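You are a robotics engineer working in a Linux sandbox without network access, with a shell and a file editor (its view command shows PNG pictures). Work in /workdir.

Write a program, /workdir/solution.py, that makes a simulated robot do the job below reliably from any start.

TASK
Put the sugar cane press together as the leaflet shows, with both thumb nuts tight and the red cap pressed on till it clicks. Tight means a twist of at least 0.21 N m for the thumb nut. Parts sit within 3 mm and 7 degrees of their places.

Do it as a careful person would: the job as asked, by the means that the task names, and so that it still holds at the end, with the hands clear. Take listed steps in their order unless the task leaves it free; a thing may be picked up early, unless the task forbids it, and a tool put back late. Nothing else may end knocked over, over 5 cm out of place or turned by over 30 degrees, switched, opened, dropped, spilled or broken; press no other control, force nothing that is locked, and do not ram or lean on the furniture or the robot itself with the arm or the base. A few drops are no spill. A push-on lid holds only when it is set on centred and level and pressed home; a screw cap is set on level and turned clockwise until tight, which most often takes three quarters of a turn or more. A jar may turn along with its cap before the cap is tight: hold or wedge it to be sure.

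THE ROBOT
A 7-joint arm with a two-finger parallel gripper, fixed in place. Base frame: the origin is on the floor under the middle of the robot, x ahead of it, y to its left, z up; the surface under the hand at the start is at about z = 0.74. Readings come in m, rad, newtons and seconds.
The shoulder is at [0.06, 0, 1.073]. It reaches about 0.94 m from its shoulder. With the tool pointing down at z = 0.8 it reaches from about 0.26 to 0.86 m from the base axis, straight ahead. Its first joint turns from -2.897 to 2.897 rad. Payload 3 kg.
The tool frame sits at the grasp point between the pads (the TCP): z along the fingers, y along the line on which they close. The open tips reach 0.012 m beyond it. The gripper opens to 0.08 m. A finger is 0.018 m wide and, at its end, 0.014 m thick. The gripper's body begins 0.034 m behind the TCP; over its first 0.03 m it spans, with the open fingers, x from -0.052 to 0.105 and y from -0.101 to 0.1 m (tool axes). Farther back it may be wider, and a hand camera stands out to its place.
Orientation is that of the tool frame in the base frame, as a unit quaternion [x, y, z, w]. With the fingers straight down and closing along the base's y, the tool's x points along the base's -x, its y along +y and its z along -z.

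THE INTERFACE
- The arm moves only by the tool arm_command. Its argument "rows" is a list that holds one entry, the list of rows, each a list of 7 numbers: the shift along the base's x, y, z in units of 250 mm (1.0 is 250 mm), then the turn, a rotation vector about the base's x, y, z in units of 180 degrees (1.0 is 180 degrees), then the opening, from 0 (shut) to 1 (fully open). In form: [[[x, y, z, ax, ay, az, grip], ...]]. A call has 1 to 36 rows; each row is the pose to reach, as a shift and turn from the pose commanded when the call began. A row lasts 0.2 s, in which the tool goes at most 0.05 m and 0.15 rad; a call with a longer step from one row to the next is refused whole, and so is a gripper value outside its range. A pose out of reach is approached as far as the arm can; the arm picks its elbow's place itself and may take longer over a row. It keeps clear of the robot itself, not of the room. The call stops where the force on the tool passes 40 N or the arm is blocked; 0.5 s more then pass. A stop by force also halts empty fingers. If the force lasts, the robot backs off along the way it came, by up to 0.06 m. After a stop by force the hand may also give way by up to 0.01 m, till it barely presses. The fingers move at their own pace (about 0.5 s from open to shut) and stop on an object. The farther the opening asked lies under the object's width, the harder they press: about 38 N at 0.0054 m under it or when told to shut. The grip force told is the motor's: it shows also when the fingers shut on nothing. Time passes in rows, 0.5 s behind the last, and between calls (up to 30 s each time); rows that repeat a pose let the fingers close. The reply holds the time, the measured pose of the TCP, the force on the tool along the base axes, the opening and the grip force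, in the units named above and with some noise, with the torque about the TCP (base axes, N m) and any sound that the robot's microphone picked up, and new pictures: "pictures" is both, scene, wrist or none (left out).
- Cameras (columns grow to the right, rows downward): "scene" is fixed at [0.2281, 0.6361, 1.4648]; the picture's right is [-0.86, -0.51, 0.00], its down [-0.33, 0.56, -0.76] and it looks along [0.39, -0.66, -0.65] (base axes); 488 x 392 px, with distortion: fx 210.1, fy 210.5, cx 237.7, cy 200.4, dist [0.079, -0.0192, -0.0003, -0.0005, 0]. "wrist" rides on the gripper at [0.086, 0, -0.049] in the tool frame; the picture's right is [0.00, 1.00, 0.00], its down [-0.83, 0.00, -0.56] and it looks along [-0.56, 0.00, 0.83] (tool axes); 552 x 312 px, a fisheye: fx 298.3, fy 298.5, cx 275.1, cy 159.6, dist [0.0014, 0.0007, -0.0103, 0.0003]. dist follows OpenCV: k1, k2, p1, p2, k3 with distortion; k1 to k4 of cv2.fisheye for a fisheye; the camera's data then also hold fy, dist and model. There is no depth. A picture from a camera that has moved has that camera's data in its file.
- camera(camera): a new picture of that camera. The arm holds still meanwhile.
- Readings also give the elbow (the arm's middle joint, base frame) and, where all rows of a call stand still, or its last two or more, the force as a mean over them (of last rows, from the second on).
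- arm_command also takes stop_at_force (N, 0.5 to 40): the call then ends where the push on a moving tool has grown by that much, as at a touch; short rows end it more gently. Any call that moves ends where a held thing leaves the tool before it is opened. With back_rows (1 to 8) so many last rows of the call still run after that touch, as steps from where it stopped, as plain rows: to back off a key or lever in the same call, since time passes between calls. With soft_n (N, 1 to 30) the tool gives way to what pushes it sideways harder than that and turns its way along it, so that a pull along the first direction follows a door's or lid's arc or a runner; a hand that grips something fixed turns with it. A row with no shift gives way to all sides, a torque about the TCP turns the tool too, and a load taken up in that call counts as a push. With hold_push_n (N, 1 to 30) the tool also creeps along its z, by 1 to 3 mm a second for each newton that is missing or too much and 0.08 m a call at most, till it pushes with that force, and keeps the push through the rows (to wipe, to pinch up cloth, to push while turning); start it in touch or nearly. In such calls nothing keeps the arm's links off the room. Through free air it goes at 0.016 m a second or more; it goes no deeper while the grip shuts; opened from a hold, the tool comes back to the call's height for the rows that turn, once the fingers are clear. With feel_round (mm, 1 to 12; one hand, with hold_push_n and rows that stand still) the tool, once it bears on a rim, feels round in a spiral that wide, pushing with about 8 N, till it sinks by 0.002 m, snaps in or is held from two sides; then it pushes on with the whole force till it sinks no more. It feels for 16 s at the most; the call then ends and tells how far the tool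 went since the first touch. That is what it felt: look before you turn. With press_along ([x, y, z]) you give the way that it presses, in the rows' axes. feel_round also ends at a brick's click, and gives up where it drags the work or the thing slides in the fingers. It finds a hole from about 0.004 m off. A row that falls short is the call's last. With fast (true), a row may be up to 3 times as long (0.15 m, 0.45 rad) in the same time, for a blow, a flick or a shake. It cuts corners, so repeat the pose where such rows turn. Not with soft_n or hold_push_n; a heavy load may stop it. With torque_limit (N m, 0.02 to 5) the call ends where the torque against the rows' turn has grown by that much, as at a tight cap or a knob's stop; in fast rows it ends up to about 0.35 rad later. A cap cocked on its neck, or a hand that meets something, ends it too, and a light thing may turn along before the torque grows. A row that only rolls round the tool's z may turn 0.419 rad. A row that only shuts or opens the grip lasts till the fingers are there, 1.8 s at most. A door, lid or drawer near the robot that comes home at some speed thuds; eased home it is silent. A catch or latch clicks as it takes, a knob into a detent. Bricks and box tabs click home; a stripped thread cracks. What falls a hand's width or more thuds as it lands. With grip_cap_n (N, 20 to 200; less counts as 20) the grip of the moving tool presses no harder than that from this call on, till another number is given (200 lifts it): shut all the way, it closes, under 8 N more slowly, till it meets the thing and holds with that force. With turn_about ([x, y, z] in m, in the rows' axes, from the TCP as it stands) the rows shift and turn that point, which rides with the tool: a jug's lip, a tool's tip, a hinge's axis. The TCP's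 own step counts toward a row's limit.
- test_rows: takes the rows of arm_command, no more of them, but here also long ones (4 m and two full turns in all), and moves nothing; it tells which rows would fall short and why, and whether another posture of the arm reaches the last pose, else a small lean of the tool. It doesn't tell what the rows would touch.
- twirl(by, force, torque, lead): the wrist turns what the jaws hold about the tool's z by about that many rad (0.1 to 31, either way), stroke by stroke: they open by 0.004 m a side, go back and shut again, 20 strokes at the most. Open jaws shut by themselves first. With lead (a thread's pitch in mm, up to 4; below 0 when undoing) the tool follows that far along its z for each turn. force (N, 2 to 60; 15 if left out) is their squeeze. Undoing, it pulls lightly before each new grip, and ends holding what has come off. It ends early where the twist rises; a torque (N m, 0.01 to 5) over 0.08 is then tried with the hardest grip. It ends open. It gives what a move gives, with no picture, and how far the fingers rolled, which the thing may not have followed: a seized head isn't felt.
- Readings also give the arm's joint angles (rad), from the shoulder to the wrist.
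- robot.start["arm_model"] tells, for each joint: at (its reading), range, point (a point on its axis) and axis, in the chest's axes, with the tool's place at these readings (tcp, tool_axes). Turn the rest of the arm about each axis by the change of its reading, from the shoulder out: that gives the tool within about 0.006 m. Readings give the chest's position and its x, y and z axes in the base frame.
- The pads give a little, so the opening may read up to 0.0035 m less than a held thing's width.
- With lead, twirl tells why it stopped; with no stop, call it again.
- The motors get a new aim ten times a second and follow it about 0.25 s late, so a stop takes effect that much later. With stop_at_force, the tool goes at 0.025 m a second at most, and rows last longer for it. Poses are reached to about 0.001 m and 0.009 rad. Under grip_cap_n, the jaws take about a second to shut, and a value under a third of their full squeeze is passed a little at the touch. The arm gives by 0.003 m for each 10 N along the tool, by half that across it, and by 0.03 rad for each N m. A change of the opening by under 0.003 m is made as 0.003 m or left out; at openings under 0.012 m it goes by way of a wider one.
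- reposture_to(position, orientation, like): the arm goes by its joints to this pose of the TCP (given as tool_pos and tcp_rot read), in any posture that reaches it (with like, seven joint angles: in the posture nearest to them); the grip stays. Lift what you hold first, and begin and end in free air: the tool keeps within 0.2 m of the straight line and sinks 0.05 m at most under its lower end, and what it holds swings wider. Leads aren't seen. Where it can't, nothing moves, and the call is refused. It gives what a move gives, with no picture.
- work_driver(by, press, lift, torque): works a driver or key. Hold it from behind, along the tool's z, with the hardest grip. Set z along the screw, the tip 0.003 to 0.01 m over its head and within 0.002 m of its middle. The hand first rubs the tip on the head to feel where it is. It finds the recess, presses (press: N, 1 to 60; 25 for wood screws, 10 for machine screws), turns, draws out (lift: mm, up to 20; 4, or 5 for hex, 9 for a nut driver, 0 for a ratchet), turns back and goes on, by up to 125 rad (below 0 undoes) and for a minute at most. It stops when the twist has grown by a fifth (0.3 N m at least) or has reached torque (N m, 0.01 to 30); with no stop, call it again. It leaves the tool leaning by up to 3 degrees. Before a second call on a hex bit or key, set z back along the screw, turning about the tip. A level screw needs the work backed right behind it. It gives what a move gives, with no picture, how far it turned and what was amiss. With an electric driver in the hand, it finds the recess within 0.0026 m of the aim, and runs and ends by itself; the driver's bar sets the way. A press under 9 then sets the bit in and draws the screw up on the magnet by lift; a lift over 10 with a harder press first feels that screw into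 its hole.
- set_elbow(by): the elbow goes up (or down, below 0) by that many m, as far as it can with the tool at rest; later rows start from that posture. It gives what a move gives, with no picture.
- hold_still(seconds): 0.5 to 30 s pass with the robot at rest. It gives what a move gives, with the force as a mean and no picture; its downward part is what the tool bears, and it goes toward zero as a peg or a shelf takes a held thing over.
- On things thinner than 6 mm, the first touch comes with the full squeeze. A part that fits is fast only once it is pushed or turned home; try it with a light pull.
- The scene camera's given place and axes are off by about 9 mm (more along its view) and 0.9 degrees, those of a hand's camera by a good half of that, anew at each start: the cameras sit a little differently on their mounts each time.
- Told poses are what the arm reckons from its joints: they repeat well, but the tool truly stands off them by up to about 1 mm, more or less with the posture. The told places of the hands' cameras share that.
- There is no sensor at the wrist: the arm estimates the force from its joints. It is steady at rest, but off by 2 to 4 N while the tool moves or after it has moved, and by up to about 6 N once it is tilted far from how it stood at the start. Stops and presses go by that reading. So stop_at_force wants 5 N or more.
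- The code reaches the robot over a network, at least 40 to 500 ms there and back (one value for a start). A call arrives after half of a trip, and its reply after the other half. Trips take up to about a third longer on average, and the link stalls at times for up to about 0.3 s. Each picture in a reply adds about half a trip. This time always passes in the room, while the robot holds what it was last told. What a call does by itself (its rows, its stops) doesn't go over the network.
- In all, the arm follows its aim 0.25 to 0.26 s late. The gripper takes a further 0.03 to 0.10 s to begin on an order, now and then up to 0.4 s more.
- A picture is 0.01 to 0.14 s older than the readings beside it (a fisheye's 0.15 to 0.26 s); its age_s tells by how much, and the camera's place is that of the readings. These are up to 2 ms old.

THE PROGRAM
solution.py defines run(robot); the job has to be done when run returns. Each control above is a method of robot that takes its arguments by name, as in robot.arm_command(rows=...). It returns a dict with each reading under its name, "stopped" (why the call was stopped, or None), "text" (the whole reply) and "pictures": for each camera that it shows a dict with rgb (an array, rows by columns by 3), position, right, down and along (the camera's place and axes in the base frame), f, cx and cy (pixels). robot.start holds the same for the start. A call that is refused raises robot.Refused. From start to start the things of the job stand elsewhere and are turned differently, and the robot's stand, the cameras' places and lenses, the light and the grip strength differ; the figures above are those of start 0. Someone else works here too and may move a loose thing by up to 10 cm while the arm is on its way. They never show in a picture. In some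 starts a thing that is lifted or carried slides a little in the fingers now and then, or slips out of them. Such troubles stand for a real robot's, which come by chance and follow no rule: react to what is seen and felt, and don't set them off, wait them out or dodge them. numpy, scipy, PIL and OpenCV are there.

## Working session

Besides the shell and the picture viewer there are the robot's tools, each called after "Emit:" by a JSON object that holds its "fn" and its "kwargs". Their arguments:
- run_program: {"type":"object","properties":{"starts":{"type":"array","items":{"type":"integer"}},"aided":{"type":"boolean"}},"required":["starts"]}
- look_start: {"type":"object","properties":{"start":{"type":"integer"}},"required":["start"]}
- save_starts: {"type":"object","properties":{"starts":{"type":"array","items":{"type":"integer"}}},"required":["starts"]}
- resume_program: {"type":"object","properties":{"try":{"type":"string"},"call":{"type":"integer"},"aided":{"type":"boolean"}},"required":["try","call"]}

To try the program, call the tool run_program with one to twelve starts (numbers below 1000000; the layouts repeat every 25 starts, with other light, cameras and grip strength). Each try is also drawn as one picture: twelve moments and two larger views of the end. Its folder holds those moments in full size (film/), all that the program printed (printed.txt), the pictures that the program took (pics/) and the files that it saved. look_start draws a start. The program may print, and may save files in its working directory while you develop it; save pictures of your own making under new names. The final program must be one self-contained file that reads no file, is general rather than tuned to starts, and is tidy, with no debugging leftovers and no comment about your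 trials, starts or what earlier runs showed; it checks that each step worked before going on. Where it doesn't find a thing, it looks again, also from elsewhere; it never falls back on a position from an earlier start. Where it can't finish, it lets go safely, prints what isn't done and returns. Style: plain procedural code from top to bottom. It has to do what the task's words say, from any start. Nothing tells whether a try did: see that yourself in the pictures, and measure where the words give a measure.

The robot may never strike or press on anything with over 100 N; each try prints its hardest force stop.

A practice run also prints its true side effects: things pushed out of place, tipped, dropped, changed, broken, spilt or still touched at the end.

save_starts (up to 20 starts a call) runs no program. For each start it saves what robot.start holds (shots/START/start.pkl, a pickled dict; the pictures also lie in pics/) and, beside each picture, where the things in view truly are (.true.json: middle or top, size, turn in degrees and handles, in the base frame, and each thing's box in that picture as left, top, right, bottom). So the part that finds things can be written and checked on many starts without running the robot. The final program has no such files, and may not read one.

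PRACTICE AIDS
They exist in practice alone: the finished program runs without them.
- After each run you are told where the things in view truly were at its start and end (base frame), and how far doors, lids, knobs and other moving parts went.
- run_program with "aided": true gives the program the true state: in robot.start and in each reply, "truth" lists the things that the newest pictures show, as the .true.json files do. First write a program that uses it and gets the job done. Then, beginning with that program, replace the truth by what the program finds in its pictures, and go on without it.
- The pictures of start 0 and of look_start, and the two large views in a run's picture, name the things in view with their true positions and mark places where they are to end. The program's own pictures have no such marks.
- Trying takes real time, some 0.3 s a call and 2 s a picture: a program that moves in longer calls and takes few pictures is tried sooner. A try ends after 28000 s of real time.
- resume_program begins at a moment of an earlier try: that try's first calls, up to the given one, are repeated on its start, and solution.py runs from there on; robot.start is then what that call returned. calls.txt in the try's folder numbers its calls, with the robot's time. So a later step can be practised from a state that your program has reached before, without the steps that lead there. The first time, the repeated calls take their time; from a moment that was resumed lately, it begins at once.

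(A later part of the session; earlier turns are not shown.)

```bash
cd /workdir && cat src/e_motion.py src/f_survey.py
```

```text
# ---------------------------------------------------------------- the arm's reach and the room it needs

class Trouble(Exception):
    """A step did not work out: why, and perhaps the place to look at."""


OPEN = 0.08
NOTHING = np.zeros((0, 3))
UPPER_ARM, LOWER_ARM = 0.3266, 0.3928
REACH, NEAREST = 0.717, 0.31
# Boxes as least and greatest x, y, z in millimetres: the hand in the tool's axes, the arm at its wrist.
HAND = np.array([(-21, -101, -64, 21, 101, -34), (-29, -101, -104, 29, 101, -64),
                 (-53, -16, -95, -20, 16, -34), (68, -15, -72, 105, 15, -34),
                 (45, -7, -95, 70, 7, -55), (20, -7, -115, 45, 7, -75), (-48, -66, -160, 48, 66, -104)]) * MM
WRIST = np.array([(-50, -82, -58, 135, 82, 55), (-50, 0, -45, 40, 120, 45)]) * MM
FOREARM = np.array([(-300, -120, -56, 0, 120, 90)]) * MM


def hand_at(point, heading, lean=0.0):
    """Fingers down, leaning toward the heading, which is the way the hand camera looks."""
    return pose_of(*point, heading) @ turned((0, np.pi - lean, 0))


def heading_of(tool):
    return np.arctan2(-tool[0, 1], tool[1, 1])


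def tilt_of(tool):
    """The tool's turn, in its own axes, away from pointing straight down."""
    return turn_between(np.eye(4), inverse(hand_at((0, 0, 0), heading_of(tool))) @ tool)


def roll_of(tool):
    """How far the last joint is from the middle of its range."""
    return wrap(heading_of(tool) - azimuth(tool[:3, 3] - state["shoulder"]) - 45 * DEG)


def wrist_of(tool):
    """The wrist's frame: x toward the hand's axis, z back along it."""
    axis = tool[:3, 2]
    flange = tool[:3, 3] - 0.207 * axis
    outward = (flange - state["shoulder"]) * (1, 1, 0)
    outward -= axis * (outward @ axis)
    outward /= np.linalg.norm(outward)
    wrist = np.eye(4)
    wrist[:3] = np.c_[outward, np.cross(outward, axis), -axis, flange - 0.088 * outward]
    return wrist


def spare_reach(tool):
    return REACH - np.linalg.norm(wrist_of(tool)[:3, 3] - state["shoulder"])


def spare_roll(tool):
    """A bent arm adds to the last joint's range by swinging its elbow."""
    lean = np.arccos(np.clip(-tool[2, 2], -1, 1))
    return 173 * DEG + 2 * max(spare_reach(tool), 0) - 0.3 * lean - abs(roll_of(tool))


def within_reach(tool):
    """The pose, moved toward the robot or away from it as far as its reach asks."""
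    radius = np.hypot(*tool[:2, 3])
    outward = tool[:3, 3] * (1, 1, 0) / radius
    tool = shifted(tool, outward * max(NEAREST - radius, 0))
    while spare_reach(tool) < 0 and np.hypot(*tool[:2, 3]) > NEAREST:
        tool = shifted(tool, -outward * 2 * MM)
    return tool


def obstacles(*but):
    return np.vstack([NOTHING] + [points_of(thing) for thing in state["things"] if all(thing is not other for other in but)])


def box_gaps(boxes, pose, points):
    """The distances from the boxes, taken 3 mm wider, to the points within 50 mm and to the bench."""
    least, most = boxes[:, :3] - (3 * MM, 3 * MM, 0), boxes[:, 3:] + (3 * MM, 3 * MM, 0)
    local = carry(inverse(pose), points)
    local = local[((local > least.min(0) - 0.05) & (local < most.max(0) + 0.05)).all(1), None]
    outside = np.maximum(np.maximum(least - local, local - most), 0)
    return np.r_[np.linalg.norm(outside, axis=2).min(1), lowest(boxes, pose)]


def lowest(boxes, pose):
    """The height of the boxes' lowest corner over the bench."""
    return pose[2, 3] - TABLE + np.minimum(boxes[:, :3] * pose[2, :3], boxes[:, 3:] * pose[2, :3]).sum(1).min()


def finger_boxes(opening):
    boxes = FINGER["boxes"] + np.array([0, opening / 2, 0] * 2)
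    return np.vstack([boxes, boxes[:, [0, 4, 2, 3, 1, 5]] * [1, -1, 1, 1, -1, 1]])


def forearm_of(tool, share):
    """The forearm's frame at the wrist, x along it, with the elbow raised by that share of what it can."""
    wrist = wrist_of(tool)[:3, 3]
    way = wrist - state["shoulder"]
    span = np.linalg.norm(way)
    bend = np.arccos(min(1.0, (LOWER_ARM ** 2 + span ** 2 - UPPER_ARM ** 2) / (2 * LOWER_ARM * span)))
    return pose_of(*wrist, azimuth(way)) @ turned((0, share * bend - np.arcsin(way[2] / span), 0))


def wrist_bend(tool):
    """The sine of the angle by which the hand points down from the forearm; under 0 the wrist may flip over."""
    return -forearm_of(tool, 1)[:3, 2] @ tool[:3, 2]


def body_gaps(tool, points):
    """The gaps round the hand's body, the wrist and the forearm."""
    return np.concatenate([box_gaps(boxes, pose, points) for boxes, pose in
                           ((HAND, tool), (WRIST, wrist_of(tool)), (FOREARM, forearm_of(tool, 0.6)))])


def load():
    """The boxes of the fingers and of what they hold, each with its place in the tool's frame."""
    held = state["held"]
    return [(finger_boxes(max(state["grip"], state["width"])), np.eye(4))] + (
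        [(SHAPES[held["kind"]]["boxes"], held["in hand"])] if held else [])


def load_height(tool):
    """How far the fingers and what they hold are over the bench."""
    return min(lowest(boxes, tool @ place) for boxes, place in load())


def room_at(tool, points):
    return min(body_gaps(tool, points).min(), *(box_gaps(boxes, tool @ place, points).min() for boxes, place in load()))


def in_the_clear(tool):
    """The pose, raised and drawn in as far as the things round it ask."""
    points, tool = obstacles(state["held"]), within_reach(tool)
    while room_at(tool, points) < 0.015 and tool[2, 3] < 1.25:
        tool = within_reach(shifted(tool, UP * 0.015))
    return tool


# ---------------------------------------------------------------- moving

def note(reply):
    tool = pose_of(*reply["tool_pos"])
    tool[:3, :3] = Rotation.from_quat(reply["tcp_rot"]).as_matrix()
    state.update(tool=tool, width=reply["gripper_width"], joints=np.array(reply["joint angles"]))
    state["clicked"] |= "snap" in str(reply.get("heard")) or "click" in str(reply.get("heard"))
    if "blocked" in str(reply.get("stopped")):
        state["blocked"].append(wrist_of(tool))
    return reply


def send(poses, **options):
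    now = state["tool"]
    rows = [[*(pose[:3, 3] - now[:3, 3]) / 0.25, *turn_between(now, pose) / np.pi, state["grip"] / OPEN]
            for pose in poses]
    return note(state["robot"].arm_command(rows=[np.array(rows).tolist()], **options))


def between(a, b, step=0.04, turn_step=0.125):
    """Poses on the straight way from a to b."""
    shift, turn = b[:3, 3] - a[:3, 3], turn_between(a, b)
    count = int(max(np.linalg.norm(shift) / step, np.linalg.norm(turn) / turn_step)) + 1
    poses = [turned(turn * k / count) @ a for k in range(1, count + 1)]
    for k, pose in enumerate(poses, 1):
        pose[:3, 3] = a[:3, 3] + shift * k / count
    return poses


def glide(path, step=0.04, **options):
    """Goes through the poses; returns why it was stopped, or None."""
    rows = [row for a, b in zip([state["tool"], *path], path) for row in between(a, b, step)]
    for first in range(0, len(rows), 22):
        reply = send(rows[first:first + 22], **options)
        if reply["stopped"]:
            return reply["stopped"]
    return None


def move(*path, step=0.04, **options):
    """A move through free air."""
    stopped = glide(path, step, **options)
    if stopped or np.linalg.norm(state["tool"][:3, 3] - path[-1][:3, 3]) > 8 * MM:
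        raise Trouble(f"a move fell short ({stopped})")


def rest(**options):
    return send([state["tool"]] * 2, **options)


def settle(goal):
    """Comes down to the pose as closely as the arm can; its joints stick in very small moves."""
    move(goal, goal, step=0.015)
    for _ in range(2):
        if np.linalg.norm(goal[:2, 3] - state["tool"][:2, 3]) < 0.55 * MM:
            break
        aim = shifted(goal, 0.3 * (state["tool"][:3, 3] - goal[:3, 3]))
        move(shifted(aim, UP * 2 * MM), aim, aim)


def set_grip(opening):
    state["grip"] = min(opening, OPEN)
    rest()


def look():
    reply = rest(pictures="wrist")
    if state["held"]:
        state["held"]["pose"] = state["tool"] @ state["held"]["in hand"]
    return view_from(reply["pictures"]["wrist"], state["tool"], state["width"])


def sweep(a, b):
    """Poses from a to b that go round the robot and turn the hand through the side that it can."""
    def polar(tool):
        way = tool[:3, 3] - state["shoulder"]
        return np.array([np.hypot(*way[:2]), azimuth(way), way[2], roll_of(tool), *tilt_of(tool)])

    start, end = polar(a), polar(b)
    if abs(start[3]) > 140 * DEG:
        start[3] += 2 * np.pi * round((state["mid roll"] - state["joints"][6] - start[3]) / (2 * np.pi))
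    if abs(end[3]) > 172 * DEG and abs(start[3]) > 90 * DEG:
        end[3] = start[3] + wrap(end[3] - start[3])
    stations = [start, end]
    if abs(end[3] - start[3]) > 20 * DEG or abs(end[0] - start[0]) > 0.1:
        stations[1:1] = [station * (1, 1, 1, 1, 0, 0, 0) for station in stations if np.linalg.norm(station[4:]) > 28 * DEG]
    poses = []
    for start, end in zip(stations, stations[1:]):
        change = end - start
        count = int(max(np.linalg.norm(change[:3] * (1, max(start[0], end[0]), 1)) / 0.038,
                        np.hypot(change[1] + change[3], np.linalg.norm(change[4:])) / 0.12)) + 1
        for k in range(1, count + 1):
            radius, angle, z, roll, *tilt = start + change * k / count
            point = state["shoulder"] + (radius * np.cos(angle), radius * np.sin(angle), z)
            poses.append(hand_at(point, angle + roll + 45 * DEG) @ turned(tilt))
    return poses


def sagged(tool):
    """The pose, lowered by as much as a roller that is held off its middle may swing down."""
    held = state["held"]
    if not held or "roller" not in held["kind"]:
        return tool
    return shifted(tool, -UP * gap(tool, tool @ held["in hand"] @ pose_of(*SHAPES[held["kind"]]["middle"])))


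def travel(goal):
    """Goes up, across and down to the goal, at the least height that clears everything."""
    start, points = state["tool"], obstacles(state["held"])
    over = 0.04 if state["held"] else 0.16

    def raised(tool, height):
        rise = height - load_height(tool)
        return [within_reach(pose) for pose in between(tool, shifted(tool, UP * rise))] if rise > 0 else []

    in_place = gap(start, goal) < 0.01 and np.linalg.norm(turn_between(start, goal)) < 8 * DEG
    for height in np.arange(over if gap(start, goal) > 0.12 else 0, 0.5, 0.02):
        up, down = [start, *raised(start, height)], [goal, *raised(goal, height)]
        across = [within_reach(pose) for pose in sweep(up[-1], down[-1])]
        if in_place or all(room_at(sagged(pose), points) > 0.013 for pose in [up[-1], *across]):
            break
    way_over, way_down = [*up[1:], *up[1:][-1:], *across[:-1], *down[1:][-1:]], down[::-1]
    if lean_of(goal) > 150:
        move(*way_over, *way_down)
    else:
        move(*way_over, way_down[0])
        move(*way_down, step=0.012)


def unwind():
    """Brings the arm back to its usual posture, stretched out, if its joints have wound round."""
    angle = azimuth(state["tool"][:3, 3] - state["shoulder"])
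    *starts, goal = [hand_at(carry(pose_of(*state["shoulder"], angle), (reach, 0, 0.01)), angle) for reach in (0.42, 0.55, 0.7)]
    for start in starts:
        if np.abs(state["joints"][[2, 4]]).max() > 1.5:
            with suppress(Trouble):
                travel(start)
            if state["tool"][2, 3] < start[2, 3] - 0.05:
                raise Trouble("the hand does not come up")
            with suppress(state["robot"].Refused):
                note(state["robot"].reposture_to(position=goal[:3, 3].tolist(), like=[angle, 0.5, 0, 1.4, 0, 1.3, 0],
                                                 orientation=Rotation.from_matrix(goal[:3, :3]).as_quat().tolist()))


def look_at(point, heading, distance):
    """A picture with the point over its middle, or from as near to that as the arm can go."""
    tool = hand_at((0, 0, 0), heading)
    travel(in_the_clear(shifted(tool, point - carry(tool @ state["camera"], (0, -0.2 * distance, distance)))))
    return look()


# ---------------------------------------------------------------- the survey

COUNTS = {"leaflet": 1, "holder": 1, "drive roller": 1, "short roller": 1, "plate": 1, "crank": 1,
          "gear": 2, "sleeve": 2, "bush": 2, "nut": 2, "cap": 1}
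IN_SEAT = (0.5 * MM, 0.5 * MM, 0.5 * MM, 0.005, 0.005, 0.03)


def look_from(angle, radius, z, lean):
    state["grip"] = 0 if state["held"] else OPEN
    move(*sweep(state["tool"], hand_at((radius * np.cos(angle), radius * np.sin(angle), z), angle, lean * DEG)))
    return look()


def look_over(middle, angles=(-44, -22, 0, 22, 44)):
    """Pictures of the near, the middle and the far bench, at angles round the given direction."""
    rings = [(0.48, 1.08, -26), (0.68, 1.08, -20), (0.68, 1.1, 5)]
    views = []
    for k, angle in enumerate(angles):
        unwind()
        views += [look_from(middle + angle * DEG, *ring) for ring in rings[::(-1) ** k]]
    return views


def look_round(base):
    """Four close pictures of the base, each with the hand turned another way."""
    views = []
    for turn, z, back, side in ((180, 0.2, 0, 0), (90, 0.25, 0.03, 0.08), (0, 0.19, 0.02, -0.04), (-90, 0.21, 0.04, 0.05)):
        heading = azimuth(base[:2, 3]) + turn * DEG
        move(*sweep(state["tool"], hand_at(carry(pose_of(*base[:2, 3], TABLE, heading), (-back, side, z)), heading)))
        views.append(look())
    return views


def look_about(point, distance):
    """Three pictures of a place from different sides."""
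    point = np.r_[point[:2], TABLE + 0.02]
    turns = (-45, 0, 45) if np.hypot(*point[:2]) > 0.78 else (-70, 30, 130)
    return [look_at(point, azimuth(point) + turn * DEG, distance) for turn in turns]


def first_survey():
    """Finds the base, calibrates the camera on it, and takes stock of the bench."""
    for lean, angle in product((-26, -12, -20), (0, -35, 35, 70, -70)):
        score, base, _ = spot_base(look_from(angle * DEG, 0.5, 1.1, lean))
        if score < 0.6:
            continue
        views = look_round(base)
        views += look_over(azimuth(base[:2, 3]))
        base = calibrate(views[::-1])
        if base is not None:
            break
    else:
        raise Trouble("the base is not in sight")
    views = [mounted(view, state["mount"]) for view in views]
    learn_wood(views[:4], base)
    state["base"] = {"kind": "base", "pose": base, "seat": np.eye(4)}
    state["things"] = [state["base"]]
    area = area_of(views, base[:2, 3], 0.64)
    bare = (slice_at(area, 0, "wood") > 0.3).astype(np.uint8)
    state["bench"] = area["grid"][::8, ::8], cv2.distanceTransform(bare, cv2.DIST_L2, 3)[::8, ::8] * CELL
    look_again(take_stock(area))


def missing(kind):
    return COUNTS[kind] - sum(thing["kind"] == kind for thing in state["things"])


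def forget(thing):
    state["things"] = [other for other in state["things"] if other is not thing]


def lost(thing, how):
    """The trouble with a part that has to be found anew."""
    if "seat" not in thing:
        forget(thing)
    return Trouble(f"the {thing['kind']} {how}", middle_of(thing))


def take_stock(area, sure=SURE):
    """Adds the missing things that the area shows; returns the doubtful sightings of those still missing."""
    doubts = []
    for kind in filter(missing, COUNTS):
        for thing in sightings(area, kind, missing(kind)):
            if missing(kind) and not clashes(thing, neighbours(thing)):
                (state["things"] if thing["score"] > sure else doubts).append(thing)
    return [thing for thing in doubts if missing(thing["kind"])]


def in_place(thing, views, sure=THERE):
    """Whether the pictures show a fitted part in its seat, or too little of it to tell."""
    form, others = SHAPES[thing["kind"]], forms_of(neighbours(thing))
    hidden = edges_shown(form, thing["pose"], views, others) < 50 * len(views)
    sure = max(sure, 0.5 * (thing["kind"] == "bush"))
    return hidden or fit(form, thing["pose"], views, IN_SEAT, (2.5, 1.5), others)[1] > sure


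def review(views, centre, half, sure=SURE):
    """Forgets what is no longer in its place in the pictures, and takes stock there."""
    area = area_of(views, centre, half)
    if len(views_of(middle_of(state["base"]), views, 4)) > 1 and not measure_base(views):
        find_base(area)
    for thing in state["things"][:0:-1]:
        shown = views_of(middle_of(thing), views, 4)
        if len(shown) < 2:
            continue
        if "seat" in thing:
            if not in_place(thing, shown):
                forget(thing)
        elif fit_resting({**thing}, shown, (3, 2, 1.5), neighbours(thing))["agree"] < THERE:
            forget(thing)
        elif thing["kind"] != "leaflet":
            fit_resting(thing, shown, (3, 2, 1.5), neighbours(thing))
    return take_stock(area, sure)


def search(point):
    doubts = review(look_about(point, 0.3), point, 0.22, 0.8 * SURE)
    for thing in neighbours({"pose": pose_of(*point[:2])}):
        thing["sought"] = True
    return doubts


def look_again(doubts, angles=(-66, -50, -33, -11, 11, 33, 50, 66)):
    """While things are missing: closer looks at doubtful sightings, and the whole bench from new places."""
    for last_round in (False, True):
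        doubts = sorted(doubts, key=lambda thing: -thing["score"])
        for k, thing in enumerate(doubts[:5]):
            if missing(thing["kind"]) and all(gap(thing["pose"], other["pose"]) > 0.08 for other in doubts[:k]):
                search(middle_of(thing))
        if last_round or not any(map(missing, COUNTS)):
            return
        base = state["base"]["pose"]
        doubts = review(look_over(azimuth(base[:2, 3]), angles), base[:2, 3], 0.75)


def place_base(pose):
    for thing in state["things"]:
        if "seat" in thing:
            thing["pose"] = pose @ thing["seat"]


def measure_base(views):
    """Follows small shifts of the base; tells whether the pictures show it there."""
    base = state["base"]
    others = forms_of(other for other in state["things"] if other is not base)
    pose, agree = fit(SHAPES["base"], base["pose"], views_of(middle_of(base), views, 4) or views,
                      (0.7 * MM, 0.7 * MM, 0, 0, 0, 0.005), others=others)
    if agree > SURE:
        place_base(pose)
    return agree > THERE


def find_base(area):
    found = sightings(area, "base", 1)
    if found and found[0]["agree"] > THERE:
        place_base(found[0]["pose"])
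```

```bash
cd /workdir && cat src/g_handle.py
```

```text
# ---------------------------------------------------------------- choosing a grip
# In millimetres and degrees. Width: between the pads. Pads: the height of their middle on the part, for an
# upright and for a leaning hand. Turns: the hand's headings to the part. Shifts: places along the part.
# Back: how far the hand stays back. Play: how much wider the part may prove. A grip from below is weak, and only
# for a part that has fallen. The first grip of a part is the one that it is seated with; the others serve to move it.

def by_faces(bottom, top, **more):
    """A grip on the two end faces of a part that lies."""
    return dict(width=top - bottom, pads=[(bottom + top) / 2] * 2, turns=(-90, 90), faces=True, **more)


ROUND = range(0, 360, 10)
SQUARE = range(0, 360, 90)
ROLLER_GRIPS = [dict(width=44, pads=(50, 50), turns=ROUND), by_faces(16, 78, back=16),
                dict(width=11, pads=(4, 4), turns=ROUND, from_below=True)]
GRIPS = {
    "bush": [dict(width=28, pads=(19.5, 16), turns=ROUND), dict(width=28, pads=(17, 17), turns=ROUND, back=8),
             by_faces(0, 21), by_faces(0, 21, back=6)],
    "short roller": [dict(width=8, pads=(105, 108), turns=SQUARE, play=2.5), *ROLLER_GRIPS],
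    "drive roller": [dict(width=8, pads=(111, 114), turns=SQUARE, play=2.5), *ROLLER_GRIPS],
    "sleeve": [dict(width=22, pads=(69.5, 62), turns=ROUND), dict(width=22, pads=(40, 40), turns=ROUND),
               by_faces(0, 72), by_faces(0, 72, back=6)],
    "plate": [dict(width=40, pads=(10.3, 10), turns=(0, 180), shifts=(0, -15, 15, -40, 40))],
    "nut": [dict(width=30, pads=(10.8, 10), turns=ROUND), dict(width=30, pads=(10, 10), turns=ROUND, back=5),
            by_faces(0, 15), by_faces(0, 15, back=6)],
    "gear": [dict(width=24, pads=(22, 25.5), turns=ROUND), dict(width=55, pads=(7, 6), turns=range(0, 360, 30))],
    "crank": [dict(width=24, pads=(10.3, 10), turns=(0, -12, 12, -24, 24, 180)),
              dict(width=21, pads=(50, 48), turns=ROUND, shifts=(84,), play=1), by_faces(0, 7, shifts=(45, 30))],
    "cap": [dict(width=22, pads=(10.3, 9), turns=ROUND), dict(width=22, pads=(10, 10), turns=ROUND, back=5),
            by_faces(0, 16), by_faces(0, 16, back=6)],
}
# The turn after which a part fits its seat again, and the tilt from which it rights itself when let go.
ALIKE = {"short roller": 90, "drive roller": 90, "gear": 90, "plate": 180, "crank": 360}
RIGHTS = {"short roller": 3, "drive roller": 3, "sleeve": 6, "plate": 11, "crank": 6}
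LEANS = (*range(-55, 56, 5), -3, 3)
STEEP = (-45, -40, 20, 25)
PAD = 3.4 * MM
MARGIN = 7 * MM


def strain(tool, opening, others, own):
    """How awkward a pose is, by what is near the hand and by the arm's limits; infinite where it won't do."""
    reach, roll = spare_reach(tool), spare_roll(tool)
    if min(reach, roll) < 0 or lowest(HAND, tool) < 2 * MM or wrist_bend(tool) < -0.24:
        return np.inf
    if any(gap(wrist_of(tool), wrist) < 0.07 for wrist in state["blocked"]):
        return np.inf
    gaps = np.r_[box_gaps(finger_boxes(opening), tool, others), body_gaps(tool, np.vstack([others, own]))]
    if gaps.min() < 0.9 * MM:
        return np.inf
    return (np.log1p(np.exp(-gaps / (5 * MM)).sum()) + 2 * np.exp(-gaps.min() / (2 * MM))
            + 1.5 * (tool[2, 2] > -0.999) + 5 * (1 + tool[2, 2])
            + 25 * max(0, 0.25 - wrist_bend(tool)) + 3 * np.exp(-reach / 0.012)
            + np.exp(-roll / 0.2) + (abs(roll_of(tool)) / np.pi) ** 4)


def near(points, pose):
    return points[np.linalg.norm(points[:, :2] - pose[:2, 3], axis=1) < 0.35]


def ways_to_take(thing, leans=LEANS, grips=None, without=()):
    """The ways to grip the part where it rests, as (strain, tool in the part's frame, grip), easiest first.

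    A grip that has been tried in this step already counts as harder.
    """
    pose, own, ways = thing["pose"], points_of(thing), []
    others = near(obstacles(thing, *without), pose)
    for rank, grip in enumerate(GRIPS[thing["kind"]][:grips]):
        width, shifts = grip["width"] * MM, grip.get("shifts", (0,))
        for lean, shift, turn in product(leans, shifts, grip["turns"]):
            across = pose @ turned((turn * DEG, 0, 0) if "faces" in grip else (0, 0, turn * DEG))
            if abs(across[2, 1]) < 0.1:
                point = carry(pose, (shift * MM, 0, grip["pads"][lean != 0 or not upright(thing)] * MM))
                tool = hand_at(point, heading_of(across), lean * DEG) @ pose_of(z=-PAD - grip.get("back", 0) * MM)
                low = TABLE + lowest(finger_boxes(width), tool) - own[:, 2].min()
                tool = shifted(tool, UP * max(0, 1.3 * MM - low))
                tried = sum(gap(tool, old) < 0.012 and np.abs(tool - old).max() < 0.4 for old in state["tried"])
                extra = abs(shift - shifts[0]) / 8 + rank + 2 * tried + 6 * ("from_below" in grip)
                hand = inverse(pose) @ tool
                if slant_of(hand) > 87 or "from_below" not in grip:
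                    ways.append((strain(tool, width + 2 * MARGIN, others, own) + extra, hand, grip))
    return sorted((way for way in ways if way[0] < np.inf), key=lambda way: way[0])


def best_plan(thing, ways, places_for, will_do=lambda place: True):
    """The easiest pair of a way to grip the part and a place for it, as (hand, grip, place); or None."""
    skin, others, known, plans = SHAPES[thing["kind"]]["skin"], obstacles(thing), {}, []
    for take, hand, grip in ways:
        for extra, place in places_for(hand):
            key = (np.round(place @ hand, 4) + 0.0).tobytes()
            if key not in known:
                known[key] = strain(place @ hand, grip["width"] * MM + MARGIN, near(others, place), carry(place, skin))
            plans.append((take + extra + known[key], hand, grip, place))
    plans = sorted((plan for plan in plans if plan[0] < np.inf), key=lambda plan: plan[0])
    return next((plan[1:] for plan in plans[:25] if will_do(plan[3])), None)


def slant_of(hand):
    """How many degrees the hand is off coming straight onto the part's top."""
    return 180 - lean_of(hand)


def seating_ways(thing, without=()):
    """A standing part goes in from straight above; a roller also from a leaning grip."""
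    roller = "roller" in thing["kind"]
    ways = ways_to_take(thing, LEANS if roller else [0], 1, without) if roller or upright(thing) else []
    return [way for way in ways if slant_of(way[1]) < 57]


def plan_seating(thing, seat):
    """A roller may also go in turned the wrong way, as it can be turned in its bush afterwards."""
    alike = ALIKE.get(thing["kind"], 10)
    places = [(3 * (spin % alike > 0), state["base"]["pose"] @ seat @ pose_of(yaw=spin * DEG))
              for spin in range(0, 360, 15 if "roller" in thing["kind"] else alike)]
    return best_plan(thing, seating_ways(thing), lambda hand: places)


def free_spots(thing, away_from):
    """A few bare places on the bench in easy reach, the roomiest and nearest to the thing first."""
    grid, bare = state["bench"]
    usable = (np.abs(np.linalg.norm(grid, axis=2) - 0.61) < 0.16) & (bare > 0.03)
    spots, points = grid[usable], obstacles(thing)[::3]
    size = np.hypot(*(points_of(thing) - middle_of(thing))[:, :2].T).max()
    room = np.array([(np.linalg.norm(points[:, :2] - spot, axis=1) - 0.4 * (points[:, 2] - TABLE)).min() for spot in spots])
    room = np.minimum(room, 2 * bare[usable]) - size
    merit = np.minimum(room, 0.08) - 0.15 * np.linalg.norm(spots - middle_of(thing)[:2], axis=1)
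    merit[room < 0.025] = -np.inf
    if away_from:
        merit[np.linalg.norm(spots - middle_of(away_from)[:2], axis=1) < 0.2] = -np.inf
    for _ in range(5):
        if merit.max() > -np.inf:
            spot = spots[merit.argmax()]
            merit[np.linalg.norm(spots - spot, axis=1) < 0.1] = -np.inf
            yield spot


def at_rest(kind, place):
    """How a part that is let go in this pose comes to rest: it tips over its lowest point."""
    if kind != "crank" and abs(place[2, 2]) < 0.7:
        place = place @ pose_of(yaw=azimuth(-place[2, :2]))
    points, lean = carry(place, SHAPES[kind]["skin"]), lean_of(place)
    foot, axis = points[points[:, 2].argmin()], pose_of(yaw=azimuth(place[:2, 2]))[:3, 1]
    return pose_of(*foot) @ turned(axis * (90 * round(lean / 90) - lean) * DEG) @ pose_of(*-foot) @ place


def postures(kind, hand, tilt):
    """The poses in which a part, held so, touches the bench at about that tilt, each with the degrees it is off."""
    form, found = SHAPES[kind], []
    slack = (11 if kind in LONG else 21) if tilt else 3 if slant_of(hand) < 30 else RIGHTS.get(kind, 26)
    for lean in LEANS:
        pose = hand_at((0, 0, 0), 0, lean * DEG) @ inverse(hand)
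        off = abs(lean_of(pose) - tilt) + (kind == "crank" and tilt > 0) * 2 * abs(pose[2, 0]) / DEG
        if off < slack:
            pose = shifted(pose, UP * TABLE - np.r_[carry(pose, form["middle"])[:2], carry(pose, form["skin"])[:, 2].min()])
            if lowest(HAND, pose @ hand) > 2 * MM:
                found.append((off + abs(lean) / 100, pose))
    return sorted(found, key=lambda posture: posture[0])[:3]


def plan_setting_down(thing, ways, tilt, away_from=None):
    """Puts the part on a free spot, tipped by that many degrees, where it can be taken on from."""
    kind = thing["kind"]
    ways = list(islice((way for way in ways if postures(kind, way[1], tilt)), 60))

    def places_for(hand):
        places = [(off / 4, pose_of(*spot, 0, turn * DEG) @ pose)
                  for off, pose in postures(kind, hand, tilt) for turn in range(0, 360, 30)]
        return [(extra, place) for extra, place in places if wrist_bend(place @ hand) > 0.2]

    def will_do(place):
        placed = {"kind": kind, "pose": at_rest(kind, place)}
        if not tilt or "roller" in kind:
            return seating_ways(placed, [thing])
        return any(postures(kind, way[1], tilt - 90) for way in ways_to_take(placed, STEEP, None, [thing]))

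    for spot in free_spots(thing, away_from) if ways else []:
        plan = best_plan(thing, ways, places_for, will_do)
        if plan:
            return plan
    return None


def tilts_for(thing):
    """The tilts that a part may be set down at, the most useful first."""
    if upright(thing):
        return [STANDING]
    if "roller" in thing["kind"]:
        return [LYING, STANDING]
    return [LYING, OVERTURNED] if lean_of(thing["pose"]) > 135 else [STANDING, LYING]


# ---------------------------------------------------------------- picking up and setting down

def refine(thing, views):
    """Fits a part's pose in close pictures, its place last in the newest; tells whether that shows it there."""
    others = neighbours(thing)
    trial = fit_best(thing, views, (6, 4, 2.5, 1.5), others)
    if thing["kind"] in SQUARES and upright(thing):
        find_square(trial, views, others)
    fit_resting(trial, views, (2.5, 1.5, 1.5), others)
    fit_resting(trial, views[-1:], (5, 3, 1.5, 1.5), others, turning=False)
    if trial["agree"] > THERE:
        thing.update(trial)
    return trial["agree"] > THERE


def inspect(thing):
    """A close look at a part from the side that it is likely to be taken from; two, unless it stands upright."""
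    point, ways = middle_of(thing), ways_to_take(thing, [0], 1)
    heading = heading_of(thing["pose"] @ ways[0][1]) if ways and thing["kind"] in ("plate", "crank") else azimuth(point)
    distance = 0.18 + point[2] - TABLE
    if tipped(thing) and thing["kind"] in LONG:
        heading += wrap(azimuth(thing["pose"][:2, 2]) + 90 * DEG - heading, np.pi) + 25 * DEG
        distance = 0.22
    state["grip"] = OPEN
    unwind()
    thing["views"] = [look_at(point, heading, distance)]
    shown = refine(thing, thing["views"])
    if not upright(thing):
        thing["views"].append(look_at(point, heading - 50 * DEG, distance))
        shown = refine(thing, thing["views"])
    if not shown or thing["agree"] < (THERE if thing.get("sought") else 0.45):
        raise lost(thing, "does not show clearly where it was")


def roll_off_corners(roller):
    """Rolls a lying roller a little way along the bench, as the pads have met the corners of its square."""
    set_grip(state["width"] + 4 * MM)
    sides = [state["tool"] @ pose_of(y=side * 18 * MM) for side in (-1, 1)]
    side = min(sides, key=lambda tool: strain(tool, state["grip"], near(obstacles(roller), tool), NOTHING))
    move(side, step=0.003, stop_at_force=8)
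    set_grip(0)


def grasp(thing, hand, grip):
    """Looks at the part once more on the way down and grips it."""
    width, thing["grip"] = grip["width"] * MM, grip
    goal, own = thing["pose"] @ hand, points_of(thing)
    state["tried"].append(goal)
    top = own[np.linalg.norm(own[:, :2] - goal[:2, 3], axis=1) < 0.03, 2].max()
    over = max(top - TABLE - lowest(finger_boxes(width), goal), 0.012)
    state["grip"] = OPEN
    travel(in_the_clear(goal @ pose_of(z=-(over + 0.025) / -goal[2, 2])))
    before = {**thing}
    if (not refine(thing, thing["views"] + [look()]) or before["pose"][:3, 2] @ thing["pose"][:3, 2] < 0.9
            or gap(before["pose"], thing["pose"]) > (12 if thing["agree"] > SURE else 6) * MM):
        raise lost(thing, "is not where it was")
    goal = thing["pose"] @ hand
    if grip["turns"] is ROUND and upright(thing):
        goal = hand_at(goal[:3, 3], heading_of(before["pose"] @ hand)) @ turned(tilt_of(goal))
    state["grip"] = min(width + 2 * MARGIN, OPEN)
    settle(shifted(goal, UP * (over + 0.006)))
    move(goal, step=0.01, stop_at_force=8)
    settle(goal)
    set_grip(0)
    for _ in range(3):
        if tipped(thing) and width < 9 * MM and state["width"] > 9.3 * MM and holds(thing):
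            roll_off_corners(thing)
    if not holds(thing):
        raise lost(thing, "is not between the pads")
    measure_grip(thing, hand, look())
    state["held"] = thing


def holds(thing):
    return -2.7 < state["width"] / MM - thing["grip"]["width"] < 1.3 + thing["grip"].get("play", 0)


def measure_grip(thing, hand, view):
    """How the part sits in the hand: where it was seen, as the pads have centred and squared it."""
    in_hand = inverse(view["tool"]) @ thing["pose"]
    pads = hand @ pose_of(z=PAD)
    thing["pivot"] = pads if "faces" in thing["grip"] else pose_of(*pads[:3, 3], heading_of(pads))
    if thing["grip"]["turns"] is SQUARE or thing["kind"] == "plate":
        in_hand = in_hand @ pose_of(yaw=wrap(heading_of(inverse(in_hand)) - heading_of(hand)))
    in_hand[1, 3] -= (in_hand @ thing["pivot"])[1, 3]
    spin = 0.05 * (thing["kind"] in ("gear", "crank"))
    form, others = SHAPES[thing["kind"]], forms_of(neighbours(thing))
    pose, _ = fit(form, view["tool"] @ in_hand, [view], (0.1 * MM, 0.3 * MM, 0, 0, 0, spin), others=others, pivot=thing["pivot"])
    thing["in hand"] = inverse(view["tool"]) @ pose
    if edges_shown(form, pose, [view], others) < 0.6 * edges_shown(form, pose, [view], ()):
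        thing["seen"], thing["agree"] = thing["in hand"], SURE
    else:
        thing["seen"], thing["agree"] = fit_in_hand(thing, view, thing["in hand"], others)


def fit_in_hand(thing, view, in_hand, others=()):
    spin = 0.02 * (thing["kind"] in ("gear", "crank"))
    pose, agree = fit(SHAPES[thing["kind"]], view["tool"] @ in_hand, [view],
                      (0.7 * MM, 0.1 * MM, 2 * MM, 0, 0.03, spin), (5, 3, 2, 1.5), others, thing["pivot"])
    return inverse(view["tool"]) @ pose, agree


def measure_held(view):
    """Follows a slide or a swing of the part in the fingers by the change in how it shows.

    Tells whether it can still be made out; a roller may swing so far that it can't.
    """
    thing = state["held"]
    if not holds(thing):
        raise Trouble(f"the {thing['kind']} has left the fingers")
    form, pivot, usual, roller = SHAPES[thing["kind"]], thing["pivot"], thing["agree"], "roller" in thing["kind"]
    if "faces" in thing["grip"] or roller and edges_shown(form, thing["pose"], [view], ()) < 60:
        return False
    seen, agree = fit_in_hand(thing, view, thing["seen"])
    for slips in (product((0, 4, 8, 12), (0, -6, 6, -14, 14)), product((0, 5, 10), range(-68, 69, 4)))[:1 + roller]:
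        if agree < 0.75 * usual:
            guesses = [thing["seen"] @ pivot @ turned((0, tilt * DEG, 0)) @ pose_of(z=-drop * MM) @ inverse(pivot)
                       for drop, tilt in slips]
            seen, agree = max([(seen, agree)] + [fit_in_hand(thing, view, guess) for guess in guesses],
                              key=lambda trial: (votes(form, view["tool"] @ trial[0], [view], ()) - 0.15).sum())
    before, after = [project(view, carry(view["tool"] @ pose, form["edges"][:, :3])) for pose in (thing["seen"], seen)]
    if (np.linalg.norm(after - before, axis=1) - 1.5)[within(view, before)].sum() > 0:
        thing["in hand"] = seen @ inverse(thing["seen"]) @ thing["in hand"]
        thing["seen"], thing["agree"] = seen, agree
    thing["pose"] = view["tool"] @ thing["in hand"]
    return not roller or agree > 0.55 * usual


def let_go(thing, pose):
    set_grip(state["width"] + MARGIN + 2 * MM)
    state["held"], thing["pose"], thing["sought"] = None, pose, False
    clear = points_of(thing)[:, 2].max() - state["tool"][2, 3] + 0.03
    move(within_reach(shifted(state["tool"], UP * max(clear, 0.05))), step=0.015)


def set_down(thing, place):
    travel(within_reach(shifted(place @ inverse(thing["in hand"]), UP * 0.03)))
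    measure_held(look())
    goal = place @ inverse(thing["in hand"])
    settle(shifted(goal, UP * 0.012))
    glide([shifted(goal, -UP * 4 * MM)], step=0.004, stop_at_force=5)
    let_go(thing, at_rest(thing["kind"], place))


def move_aside(thing, away_from=None):
    """Takes the part to a free spot, if there is a way."""
    ends = [thing["pose"], end_for_end(thing)][:1 + (thing["kind"] == "sleeve" and not upright(thing))]
    for tilt, thing["pose"] in product(tilts_for(thing), ends):
        plan = plan_setting_down(thing, ways_to_take(thing), tilt, away_from)
        if plan:
            grasp(thing, *plan[:2])
            set_down(thing, plan[2])
            return True
    return False


def in_the_way(thing):
    """The loose parts that hinder the easiest grip which this one would offer without them."""
    loose = [other for other in state["things"] if other is not thing and "seat" not in other and other["kind"] in GRIPS]
    for _, hand, grip in ways_to_take(thing, without=loose)[:1]:
        opening = grip["width"] * MM + 2 * MARGIN
        return [other for other in loose if strain(thing["pose"] @ hand, opening, points_of(other), NOTHING) == np.inf]
    return []


def fetch(thing, seat):
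    """Gets the part into the hand, held so that it can go into its seat; returns the seat as turned."""
    for _ in range(6):
        inspect(thing)
        plan = plan_seating(thing, seat)
        if plan:
            grasp(thing, *plan[:2])
            if thing["agree"] < (0.2 if thing["kind"] == "cap" or len(state["tried"]) > 3 else 0.8 * SURE):
                state["held"] = None
                raise lost(thing, "does not sit in the fingers as planned")
            return inverse(state["base"]["pose"]) @ plan[2]
        if not move_aside(thing) and not any(inspect(other) or move_aside(other, thing) for other in in_the_way(thing)):
            break
    raise Trouble(f"there is no way to take the {thing['kind']}")
```

```bash
cd /workdir && cat src/h_build.py; cat build.sh dev.sh ed.py
```

```text
# ---------------------------------------------------------------- the steps of the leaflet
# Each: the part, its seat in the base's frame (x, z, turn), and the height where it first meets the press.

STEPS = [
    ("bush", -SOCKET_X, 17, 0, RIM), ("bush", SOCKET_X, 17, 0, RIM),
    ("short roller", -SOCKET_X, 22, 0, 38), ("drive roller", SOCKET_X, 22, 15, 38),
    ("sleeve", -STUD_X, 30, 0, 134), ("sleeve", STUD_X, 30, 0, 134),
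    ("plate", 0, 102, 0, 164),
    ("nut", -STUD_X, 121, 0, 134), ("nut", STUD_X, 121, 0, 134),
    ("gear", -SOCKET_X, 116, 0, 138), ("gear", SOCKET_X, 116, 15, 164),
    ("crank", SOCKET_X, 139.5, -75, 164),
    ("cap", SOCKET_X, 155, 0, 164),
]
NUT_HOME = 114 * MM
DEPTH_SLACK = 4.5 * MM


def height_of(thing):
    return (state["tool"] @ thing["in hand"])[2, 3] - TABLE


def tool_over(thing, seat, height):
    return state["base"]["pose"] @ shifted(seat, UP * (height - seat[2, 3])) @ inverse(thing["in hand"])


def aim(thing, seat, entry):
    """Brings the held part just over its seat, with both measured anew."""
    travel(tool_over(thing, seat, entry + 0.02))
    view, before = look(), thing["in hand"]
    if not measure_held(view) or np.linalg.norm(turn_between(before, thing["in hand"])) > 12 * DEG:
        raise Trouble(f"the {thing['kind']} has swung in the fingers")
    if not measure_base([view]):
        side, heading = state["tool"][:3, 1] * np.sign(state["tool"][:2, 1] @ -state["tool"][:2, 3]), heading_of(state["tool"])
        if not any(measure_base([look_at(middle_of(state["base"]) + by * side, heading, 0.26)]) for by in (0.09, -0.09)):
            raise Trouble("the base is not where it was", middle_of(state["base"]))
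        travel(tool_over(thing, seat, entry + 0.02))
        measure_held(look())
    settle(tool_over(thing, seat, entry + 0.005))


def lower(thing, height, force=8):
    """Lowers the held part till it touches; tells whether it has touched."""
    stopped = glide([shifted(state["tool"], UP * (height - height_of(thing)))], step=0.01, stop_at_force=force)
    if not holds(thing):
        raise Trouble(f"the {thing['kind']} has left the fingers")
    return bool(stopped)


def insert(thing, seat, entry):
    """Lowers the held part into its seat, feeling for the way in where it does not go at once."""
    floor = seat[2, 3] - DEPTH_SLACK - 3 * MM
    for feels in (0, 2, 2):
        aim(thing, seat, entry)
        for feel in range(feels + 1):
            if feel:
                send([state["tool"]] * 3, hold_push_n=8, feel_round=4, press_along=[0, 0, -1])
            if not lower(thing, floor):
                raise Trouble(f"the {thing['kind']} meets no seat", middle_of(state["base"]))
            if height_of(thing) < seat[2, 3] + DEPTH_SLACK:
                return
        move(shifted(state["tool"], UP * (entry + 0.02 - height_of(thing))), step=0.01)
    raise Trouble(f"the {thing['kind']} does not go in")


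def screw_down(seat):
    """Runs the nut down its stud till the twist rises, then gives it a last, firmer turn."""
    def twirl(height, by, torque):
        state["grip"] = GRIPS["nut"][0]["width"] * MM + 2 * MARGIN
        goal = hand_at(carry(state["base"]["pose"], (seat[0, 3], 0, height)), heading_of(state["tool"]))
        move(shifted(goal, UP * max(0, state["tool"][2, 3] - goal[2, 3])))
        settle(goal)
        reply = note(state["robot"].twirl(by=by, force=30, torque=torque, lead=1.25))
        if state["width"] < 0.03:
            raise Trouble("the nut has left the stud")
        return "twist" in (reply["stopped"] or ""), reply["fingers rolled"]

    for _ in range(12):
        if twirl(135.5 * MM, 9.0, 0.26)[0]:
            twirl(134 * MM, 1.2, 0.4)
            tight, rolled = twirl(134 * MM, 2.0, 0.26)
            if tight and rolled < 1.0:
                return
    raise Trouble("the nut does not come tight")


def press_cap(thing, seat):
    for force in (15, 22, 30):
        if not state["clicked"]:
            lower(thing, seat[2, 3] - 0.01, force)
    if not state["clicked"]:
        raise Trouble("the cap does not click")


def fitted(number):
    return next((thing for thing in state["things"] if thing.get("step") == number), None)


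def turn_spindle(roller, turn):
    """Turns a fitted roller till its square stands as the leaflet shows."""
    for _ in range(3):
        top = carry(roller["pose"], (0, 0, 0.11))
        state["grip"] = OPEN
        roller["views"] = [look_at(top, azimuth(top) + side * DEG, 0.12) for side in (-20, 40)]
        find_square(roller, roller["views"], neighbours(roller))
        off = wrap(yaw_of(state["base"]["pose"]) + turn - yaw_of(roller["pose"]), np.pi / 2)
        roller["seat"] = inverse(state["base"]["pose"]) @ roller["pose"]
        plan = best_plan(roller, ways_to_take(roller, [0], 1), lambda hand: [(0, roller["pose"] @ pose_of(yaw=off))])
        if abs(off) < 3.5 * DEG or not plan:
            return
        grasp(roller, *plan[:2])
        move(plan[2] @ inverse(roller["in hand"]))
        roller["seat"] = inverse(state["base"]["pose"]) @ plan[2]
        let_go(roller, plan[2])


def check_press(thing):
    """A look at the part just fitted and at those fitted before."""
    state["grip"] = OPEN
    view = look_at(middle_of(thing), heading_of(state["tool"]), 0.22)
    measure_base([view])
    for other in state["things"]:
        if "step" in other and not in_place(other, [view]):
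            raise Trouble(f"the {other['kind']} does not show in its seat", middle_of(other))


def look_in_seat(number):
    """A part that is nowhere on the bench may be in its seat after all."""
    kind, x, z, turn, _ = STEPS[number]
    seat = pose_of(x * MM, 0, NUT_HOME if kind == "nut" else z * MM, turn * DEG)
    thing = {"kind": kind, "seat": seat, "step": number, "pose": state["base"]["pose"] @ seat}
    point = middle_of(thing)
    if not in_place(thing, [look_at(point, azimuth(point) + side * DEG, 0.2) for side in (-50, 40, 130)], SURE):
        raise Trouble(f"no {kind} is in sight")
    state["things"].append(thing)


def do_step(number):
    kind, x, z, turn, entry = STEPS[number]
    loose = [thing for thing in state["things"] if thing["kind"] == kind and "seat" not in thing]
    if not loose:
        return look_in_seat(number)
    if kind == "gear":
        turn_spindle(fitted(2 + (x > 0)), turn * DEG)
    thing = min(loose, key=lambda thing: np.hypot(*thing["pose"][:2, 3]))
    seat = fetch(thing, pose_of(x * MM, 0, z * MM, turn * DEG))
    state["clicked"] = False
    insert(thing, seat, entry * MM)
    if kind == "cap":
        press_cap(thing, seat)
    if kind == "nut":
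        set_grip(state["width"] + 2 * MARGIN)
        state["held"] = None
        screw_down(seat)
        seat[2, 3] = NUT_HOME
    thing.update(seat=seat, step=number)
    state["tried"] = []
    let_go(thing, state["base"]["pose"] @ seat)
    check_press(thing)


# ---------------------------------------------------------------- the job

def rise(height):
    glide([within_reach(shifted(state["tool"], UP * max(0.0, TABLE + height - state["tool"][2, 3])))], step=0.015)


def free_hand():
    """Leaves the hand empty and clear; a part that is still held goes on a free spot."""
    thing = state["held"] if state["held"] and "seat" not in state["held"] else None
    if thing and holds(thing):
        rise(0.19 + state["tool"][2, 3] - TABLE - height_of(thing))
        unwind()
        thing["pose"] = state["tool"] @ thing["in hand"]
        for tilt in tilts_for(thing):
            plan = plan_setting_down(thing, [(0, inverse(thing["in hand"]), thing["grip"])], tilt)
            if plan:
                return set_down(thing, plan[2])
        for spot in islice(free_spots(thing, None), 1):
            tool = hand_at((*spot, TABLE), azimuth(spot))
            travel(shifted(tool, UP * (0.03 - load_height(tool))))
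            glide([shifted(tool, UP * (-0.005 - load_height(tool)))], step=0.004, stop_at_force=5)
    if thing:
        forget(thing)
    state["held"] = None
    set_grip(state["width"] + MARGIN)
    rise(0.24)
    unwind()


def recover(trouble):
    point = trouble.args[1] if len(trouble.args) > 1 else state["tool"][:3, 3]
    free_hand()
    look_again(search(point))


def begin(robot):
    start = robot.start
    state.clear()
    state.update({"robot": robot, "grip": OPEN, "held": None, "clicked": False, "mount": np.zeros(6),
                  "things": [], "tried": [], "blocked": [],
                  "shoulder": np.array(start["chest position"]) + start["arm_model"]["point"][0],
                  "mid roll": np.mean(start["arm_model"]["range"][6])})
    note(start)
    state["camera"] = inverse(state["tool"]) @ camera_told(start["pictures"]["wrist"])


def steps_left():
    return [number for number in range(len(STEPS)) if not fitted(number)]


def run(robot):
    begin(robot)
    trouble, setbacks = None, [0] * len(STEPS)
    while (steps_left() or trouble) and max(setbacks) < 8:
        try:
            if "base" not in state:
                first_survey()
            elif trouble:
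                recover(trouble)
            trouble = None
            if steps_left():
                unwind()
                do_step(steps_left()[0])
        except (Trouble, robot.Refused) as error:
            print("Setback:", error.args[0])
            trouble = error
            setbacks[min(steps_left(), default=-1)] += 1
    try:
        free_hand()
    except (Trouble, robot.Refused) as error:
        print("Setback while letting go:", error.args[0])
    left = [STEPS[number][0] for number in steps_left()]
    print("Not done: " + ", ".join(left) if left else "The press is together.")
#!/bin/sh
cd /workdir; cat src/[a-z]_*.py > solution.py
#!/bin/sh
cd /workdir; cat src/[a-z]_*.py > clean.py; cat clean.py dbg.py ${1:-exp.py} > solution.py; python3 -c "import solution"
def sub(p,*pairs):
    p=p if '.' in p else __import__('glob').glob(f'/workdir/src/{p}_*.py')[0];s=open(p).read()
    for a,b in pairs:
        assert a in s,(p,a);s=s.replace(a,b)
    open(p,'w').write(s)
def cut(p,a,b,new):
    p=p if '.' in p else __import__('glob').glob(f'/workdir/src/{p}_*.py')[0];s=open(p).read();i=s.index(a);j=s.index(b,i+1) if b else len(s);open(p,'w').write(s[:i]+new+s[j:])
```

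```bash
cd /workdir && ./build.sh && awk 'length>120{print FILENAME":"FNR": "length}' src/*.py | wc -l; awk 'length>120{print FILENAME":"FNR": "$0}' src/*.py
python3 - <<'E'
import ast,re,collections
s=open('solution.py').read()
t=ast.parse(s)
names=collections.Counter(n.id for n in ast.walk(t) if isinstance(n,ast.Name) and isinstance(n.ctx,ast.Load))
for n in t.body:
    if isinstance(n,(ast.FunctionDef,ast.ClassDef)) and not names[n.name]: print('unused',n.name)
    if isinstance(n,ast.Assign):
        for x in ast.walk(n.targets[0]):
            if isinstance(x,ast.Name) and not names[x.id]: print('unused',x.id)
for f in ast.walk(t):
    if isinstance(f,ast.FunctionDef):
        loads={n.id for n in ast.walk(f) if isinstance(n,ast.Name) and isinstance(n.ctx,ast.Load)}
        st={n.id for n in ast.walk(f) if isinstance(n,ast.Name) and isinstance(n.ctx,ast.Store)}|{a.arg for a in f.args.args}
        u=st-loads-{'_'}
        if u: print(f.name,u)
for c in ("wood","green","red","brass","brown","pink","grey","black","dark","steel"): print(c,s.count('"%s"'%c),end='; ')
E
cat filt.txt | head -20; cat lg.sh
```

```text
20
src/b_shapes.py:74:         [(0, 0, 104.4, 59.4, 0, 14), (0, 57.2, 104.4, 2.2, 0, RIM), (0, -57.2, 104.4, 2.2, 0, RIM), (0, -74, 16, 14, 0, RIM)]
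src/d_find.py:39:     return [([STANDING], (1, 1), standing), ([LYING], (180, 7.5), lying), ([20, 30, 40, 50, 60, 70, 80, 90, 105], (1, 1), leaning)]
src/d_find.py:141:         scores = np.minimum([cv2.filter2D(slice_at(area, z, colour), -1, stencil(shows, lacks, yaw)) * (gain[0] if gain else 1)
src/d_find.py:182:     thing["pose"], thing["agree"] = fit(SHAPES[kind], thing["pose"], views, (10 * MM, 10 * MM, 20 * MM * tip, 0, tip, spin),
src/d_find.py:199:     swaps = kind in ("bush", "nut", "cap", "gear") and not tipped(thing) or kind not in ("sleeve", "crank") and abs(thing["pose"][2, 2]) < 0.3
src/d_find.py:209:         trials.append({**trial, "pose": trial["pose"] @ pose_of(yaw=-spin), "evidence": evidence * (1 + 0.15 * upright(trial))})
src/d_find.py:223:         for x, y, half_x, half_y, _, top in SHAPES[other["kind"]]["solids"] if other["kind"] in ("base", "holder", "plate") else []:
src/d_find.py:238:                                 for view in views], axis=(0, 2)) for colour, points in (("rusty", body), ("steel", spindle))]
src/d_find.py:256:         found += [fit_best(trial, views, (2.5, 1.5, 1.5), others) for trial in sorted(trials, key=lambda trial: -trial["agree"])[:2]]
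src/d_find.py:296:                   (0.5 * MM, 0.5 * MM, 0, 0, 0, slack), (2.5, 1.5, 1.2), forms_of(others)) for turn in range(-30, 60, step)]
src/e_motion.py:72:     return np.vstack([NOTHING] + [points_of(thing) for thing in state["things"] if all(thing is not other for other in but)])
src/e_motion.py:223:         stations[1:1] = [station * (1, 1, 1, 1, 0, 0, 0) for station in stations if np.linalg.norm(station[4:]) > 28 * DEG]
src/e_motion.py:270:     *starts, goal = [hand_at(carry(pose_of(*state["shoulder"], angle), (reach, 0, 0.01)), angle) for reach in (0.42, 0.55, 0.7)]
src/f_survey.py:29:     for turn, z, back, side in ((180, 0.2, 0, 0), (90, 0.25, 0.03, 0.08), (0, 0.19, 0.02, -0.04), (-90, 0.21, 0.04, 0.05)):
src/g_handle.py:126:     room = np.array([(np.linalg.norm(points[:, :2] - spot, axis=1) - 0.4 * (points[:, 2] - TABLE)).min() for spot in spots])
src/g_handle.py:156:             pose = shifted(pose, UP * TABLE - np.r_[carry(pose, form["middle"])[:2], carry(pose, form["skin"])[:, 2].min()])
src/g_handle.py:281:     pose, _ = fit(form, view["tool"] @ in_hand, [view], (0.1 * MM, 0.3 * MM, 0, 0, 0, spin), others=others, pivot=thing["pivot"])
src/g_handle.py:352:     loose = [other for other in state["things"] if other is not thing and "seat" not in other and other["kind"] in GRIPS]
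src/h_build.py:35:         side, heading = state["tool"][:3, 1] * np.sign(state["tool"][:2, 1] @ -state["tool"][:2, 3]), heading_of(state["tool"])
src/h_build.py:36:         if not any(measure_base([look_at(middle_of(state["base"]) + by * side, heading, 0.26)]) for by in (0.09, -0.09)):
unused run
wood 10; green 7; red 4; brass 2; brown 4; pink 2; grey 5; black 2; dark 2; steel 5; twirl|base base 0.[5-9]|located [a-z ]* 0.[5-9]./0.[5-9]|twist at the|check|gripped.* 0.[5-9]. F|down.*lean -?[01]$|held [a-z ]*0.[5-9].*\]  $|square|heard snap|together|END|real|stock base cpu [0-9]* missing \[\] leaflet
#!/bin/sh
# lg.sh run [pattern]: brief log
grep -v '^$' runs/$1/printed.txt | grep -Ev "${2:-^zzz}" | cut -c1-${3:-170}
```

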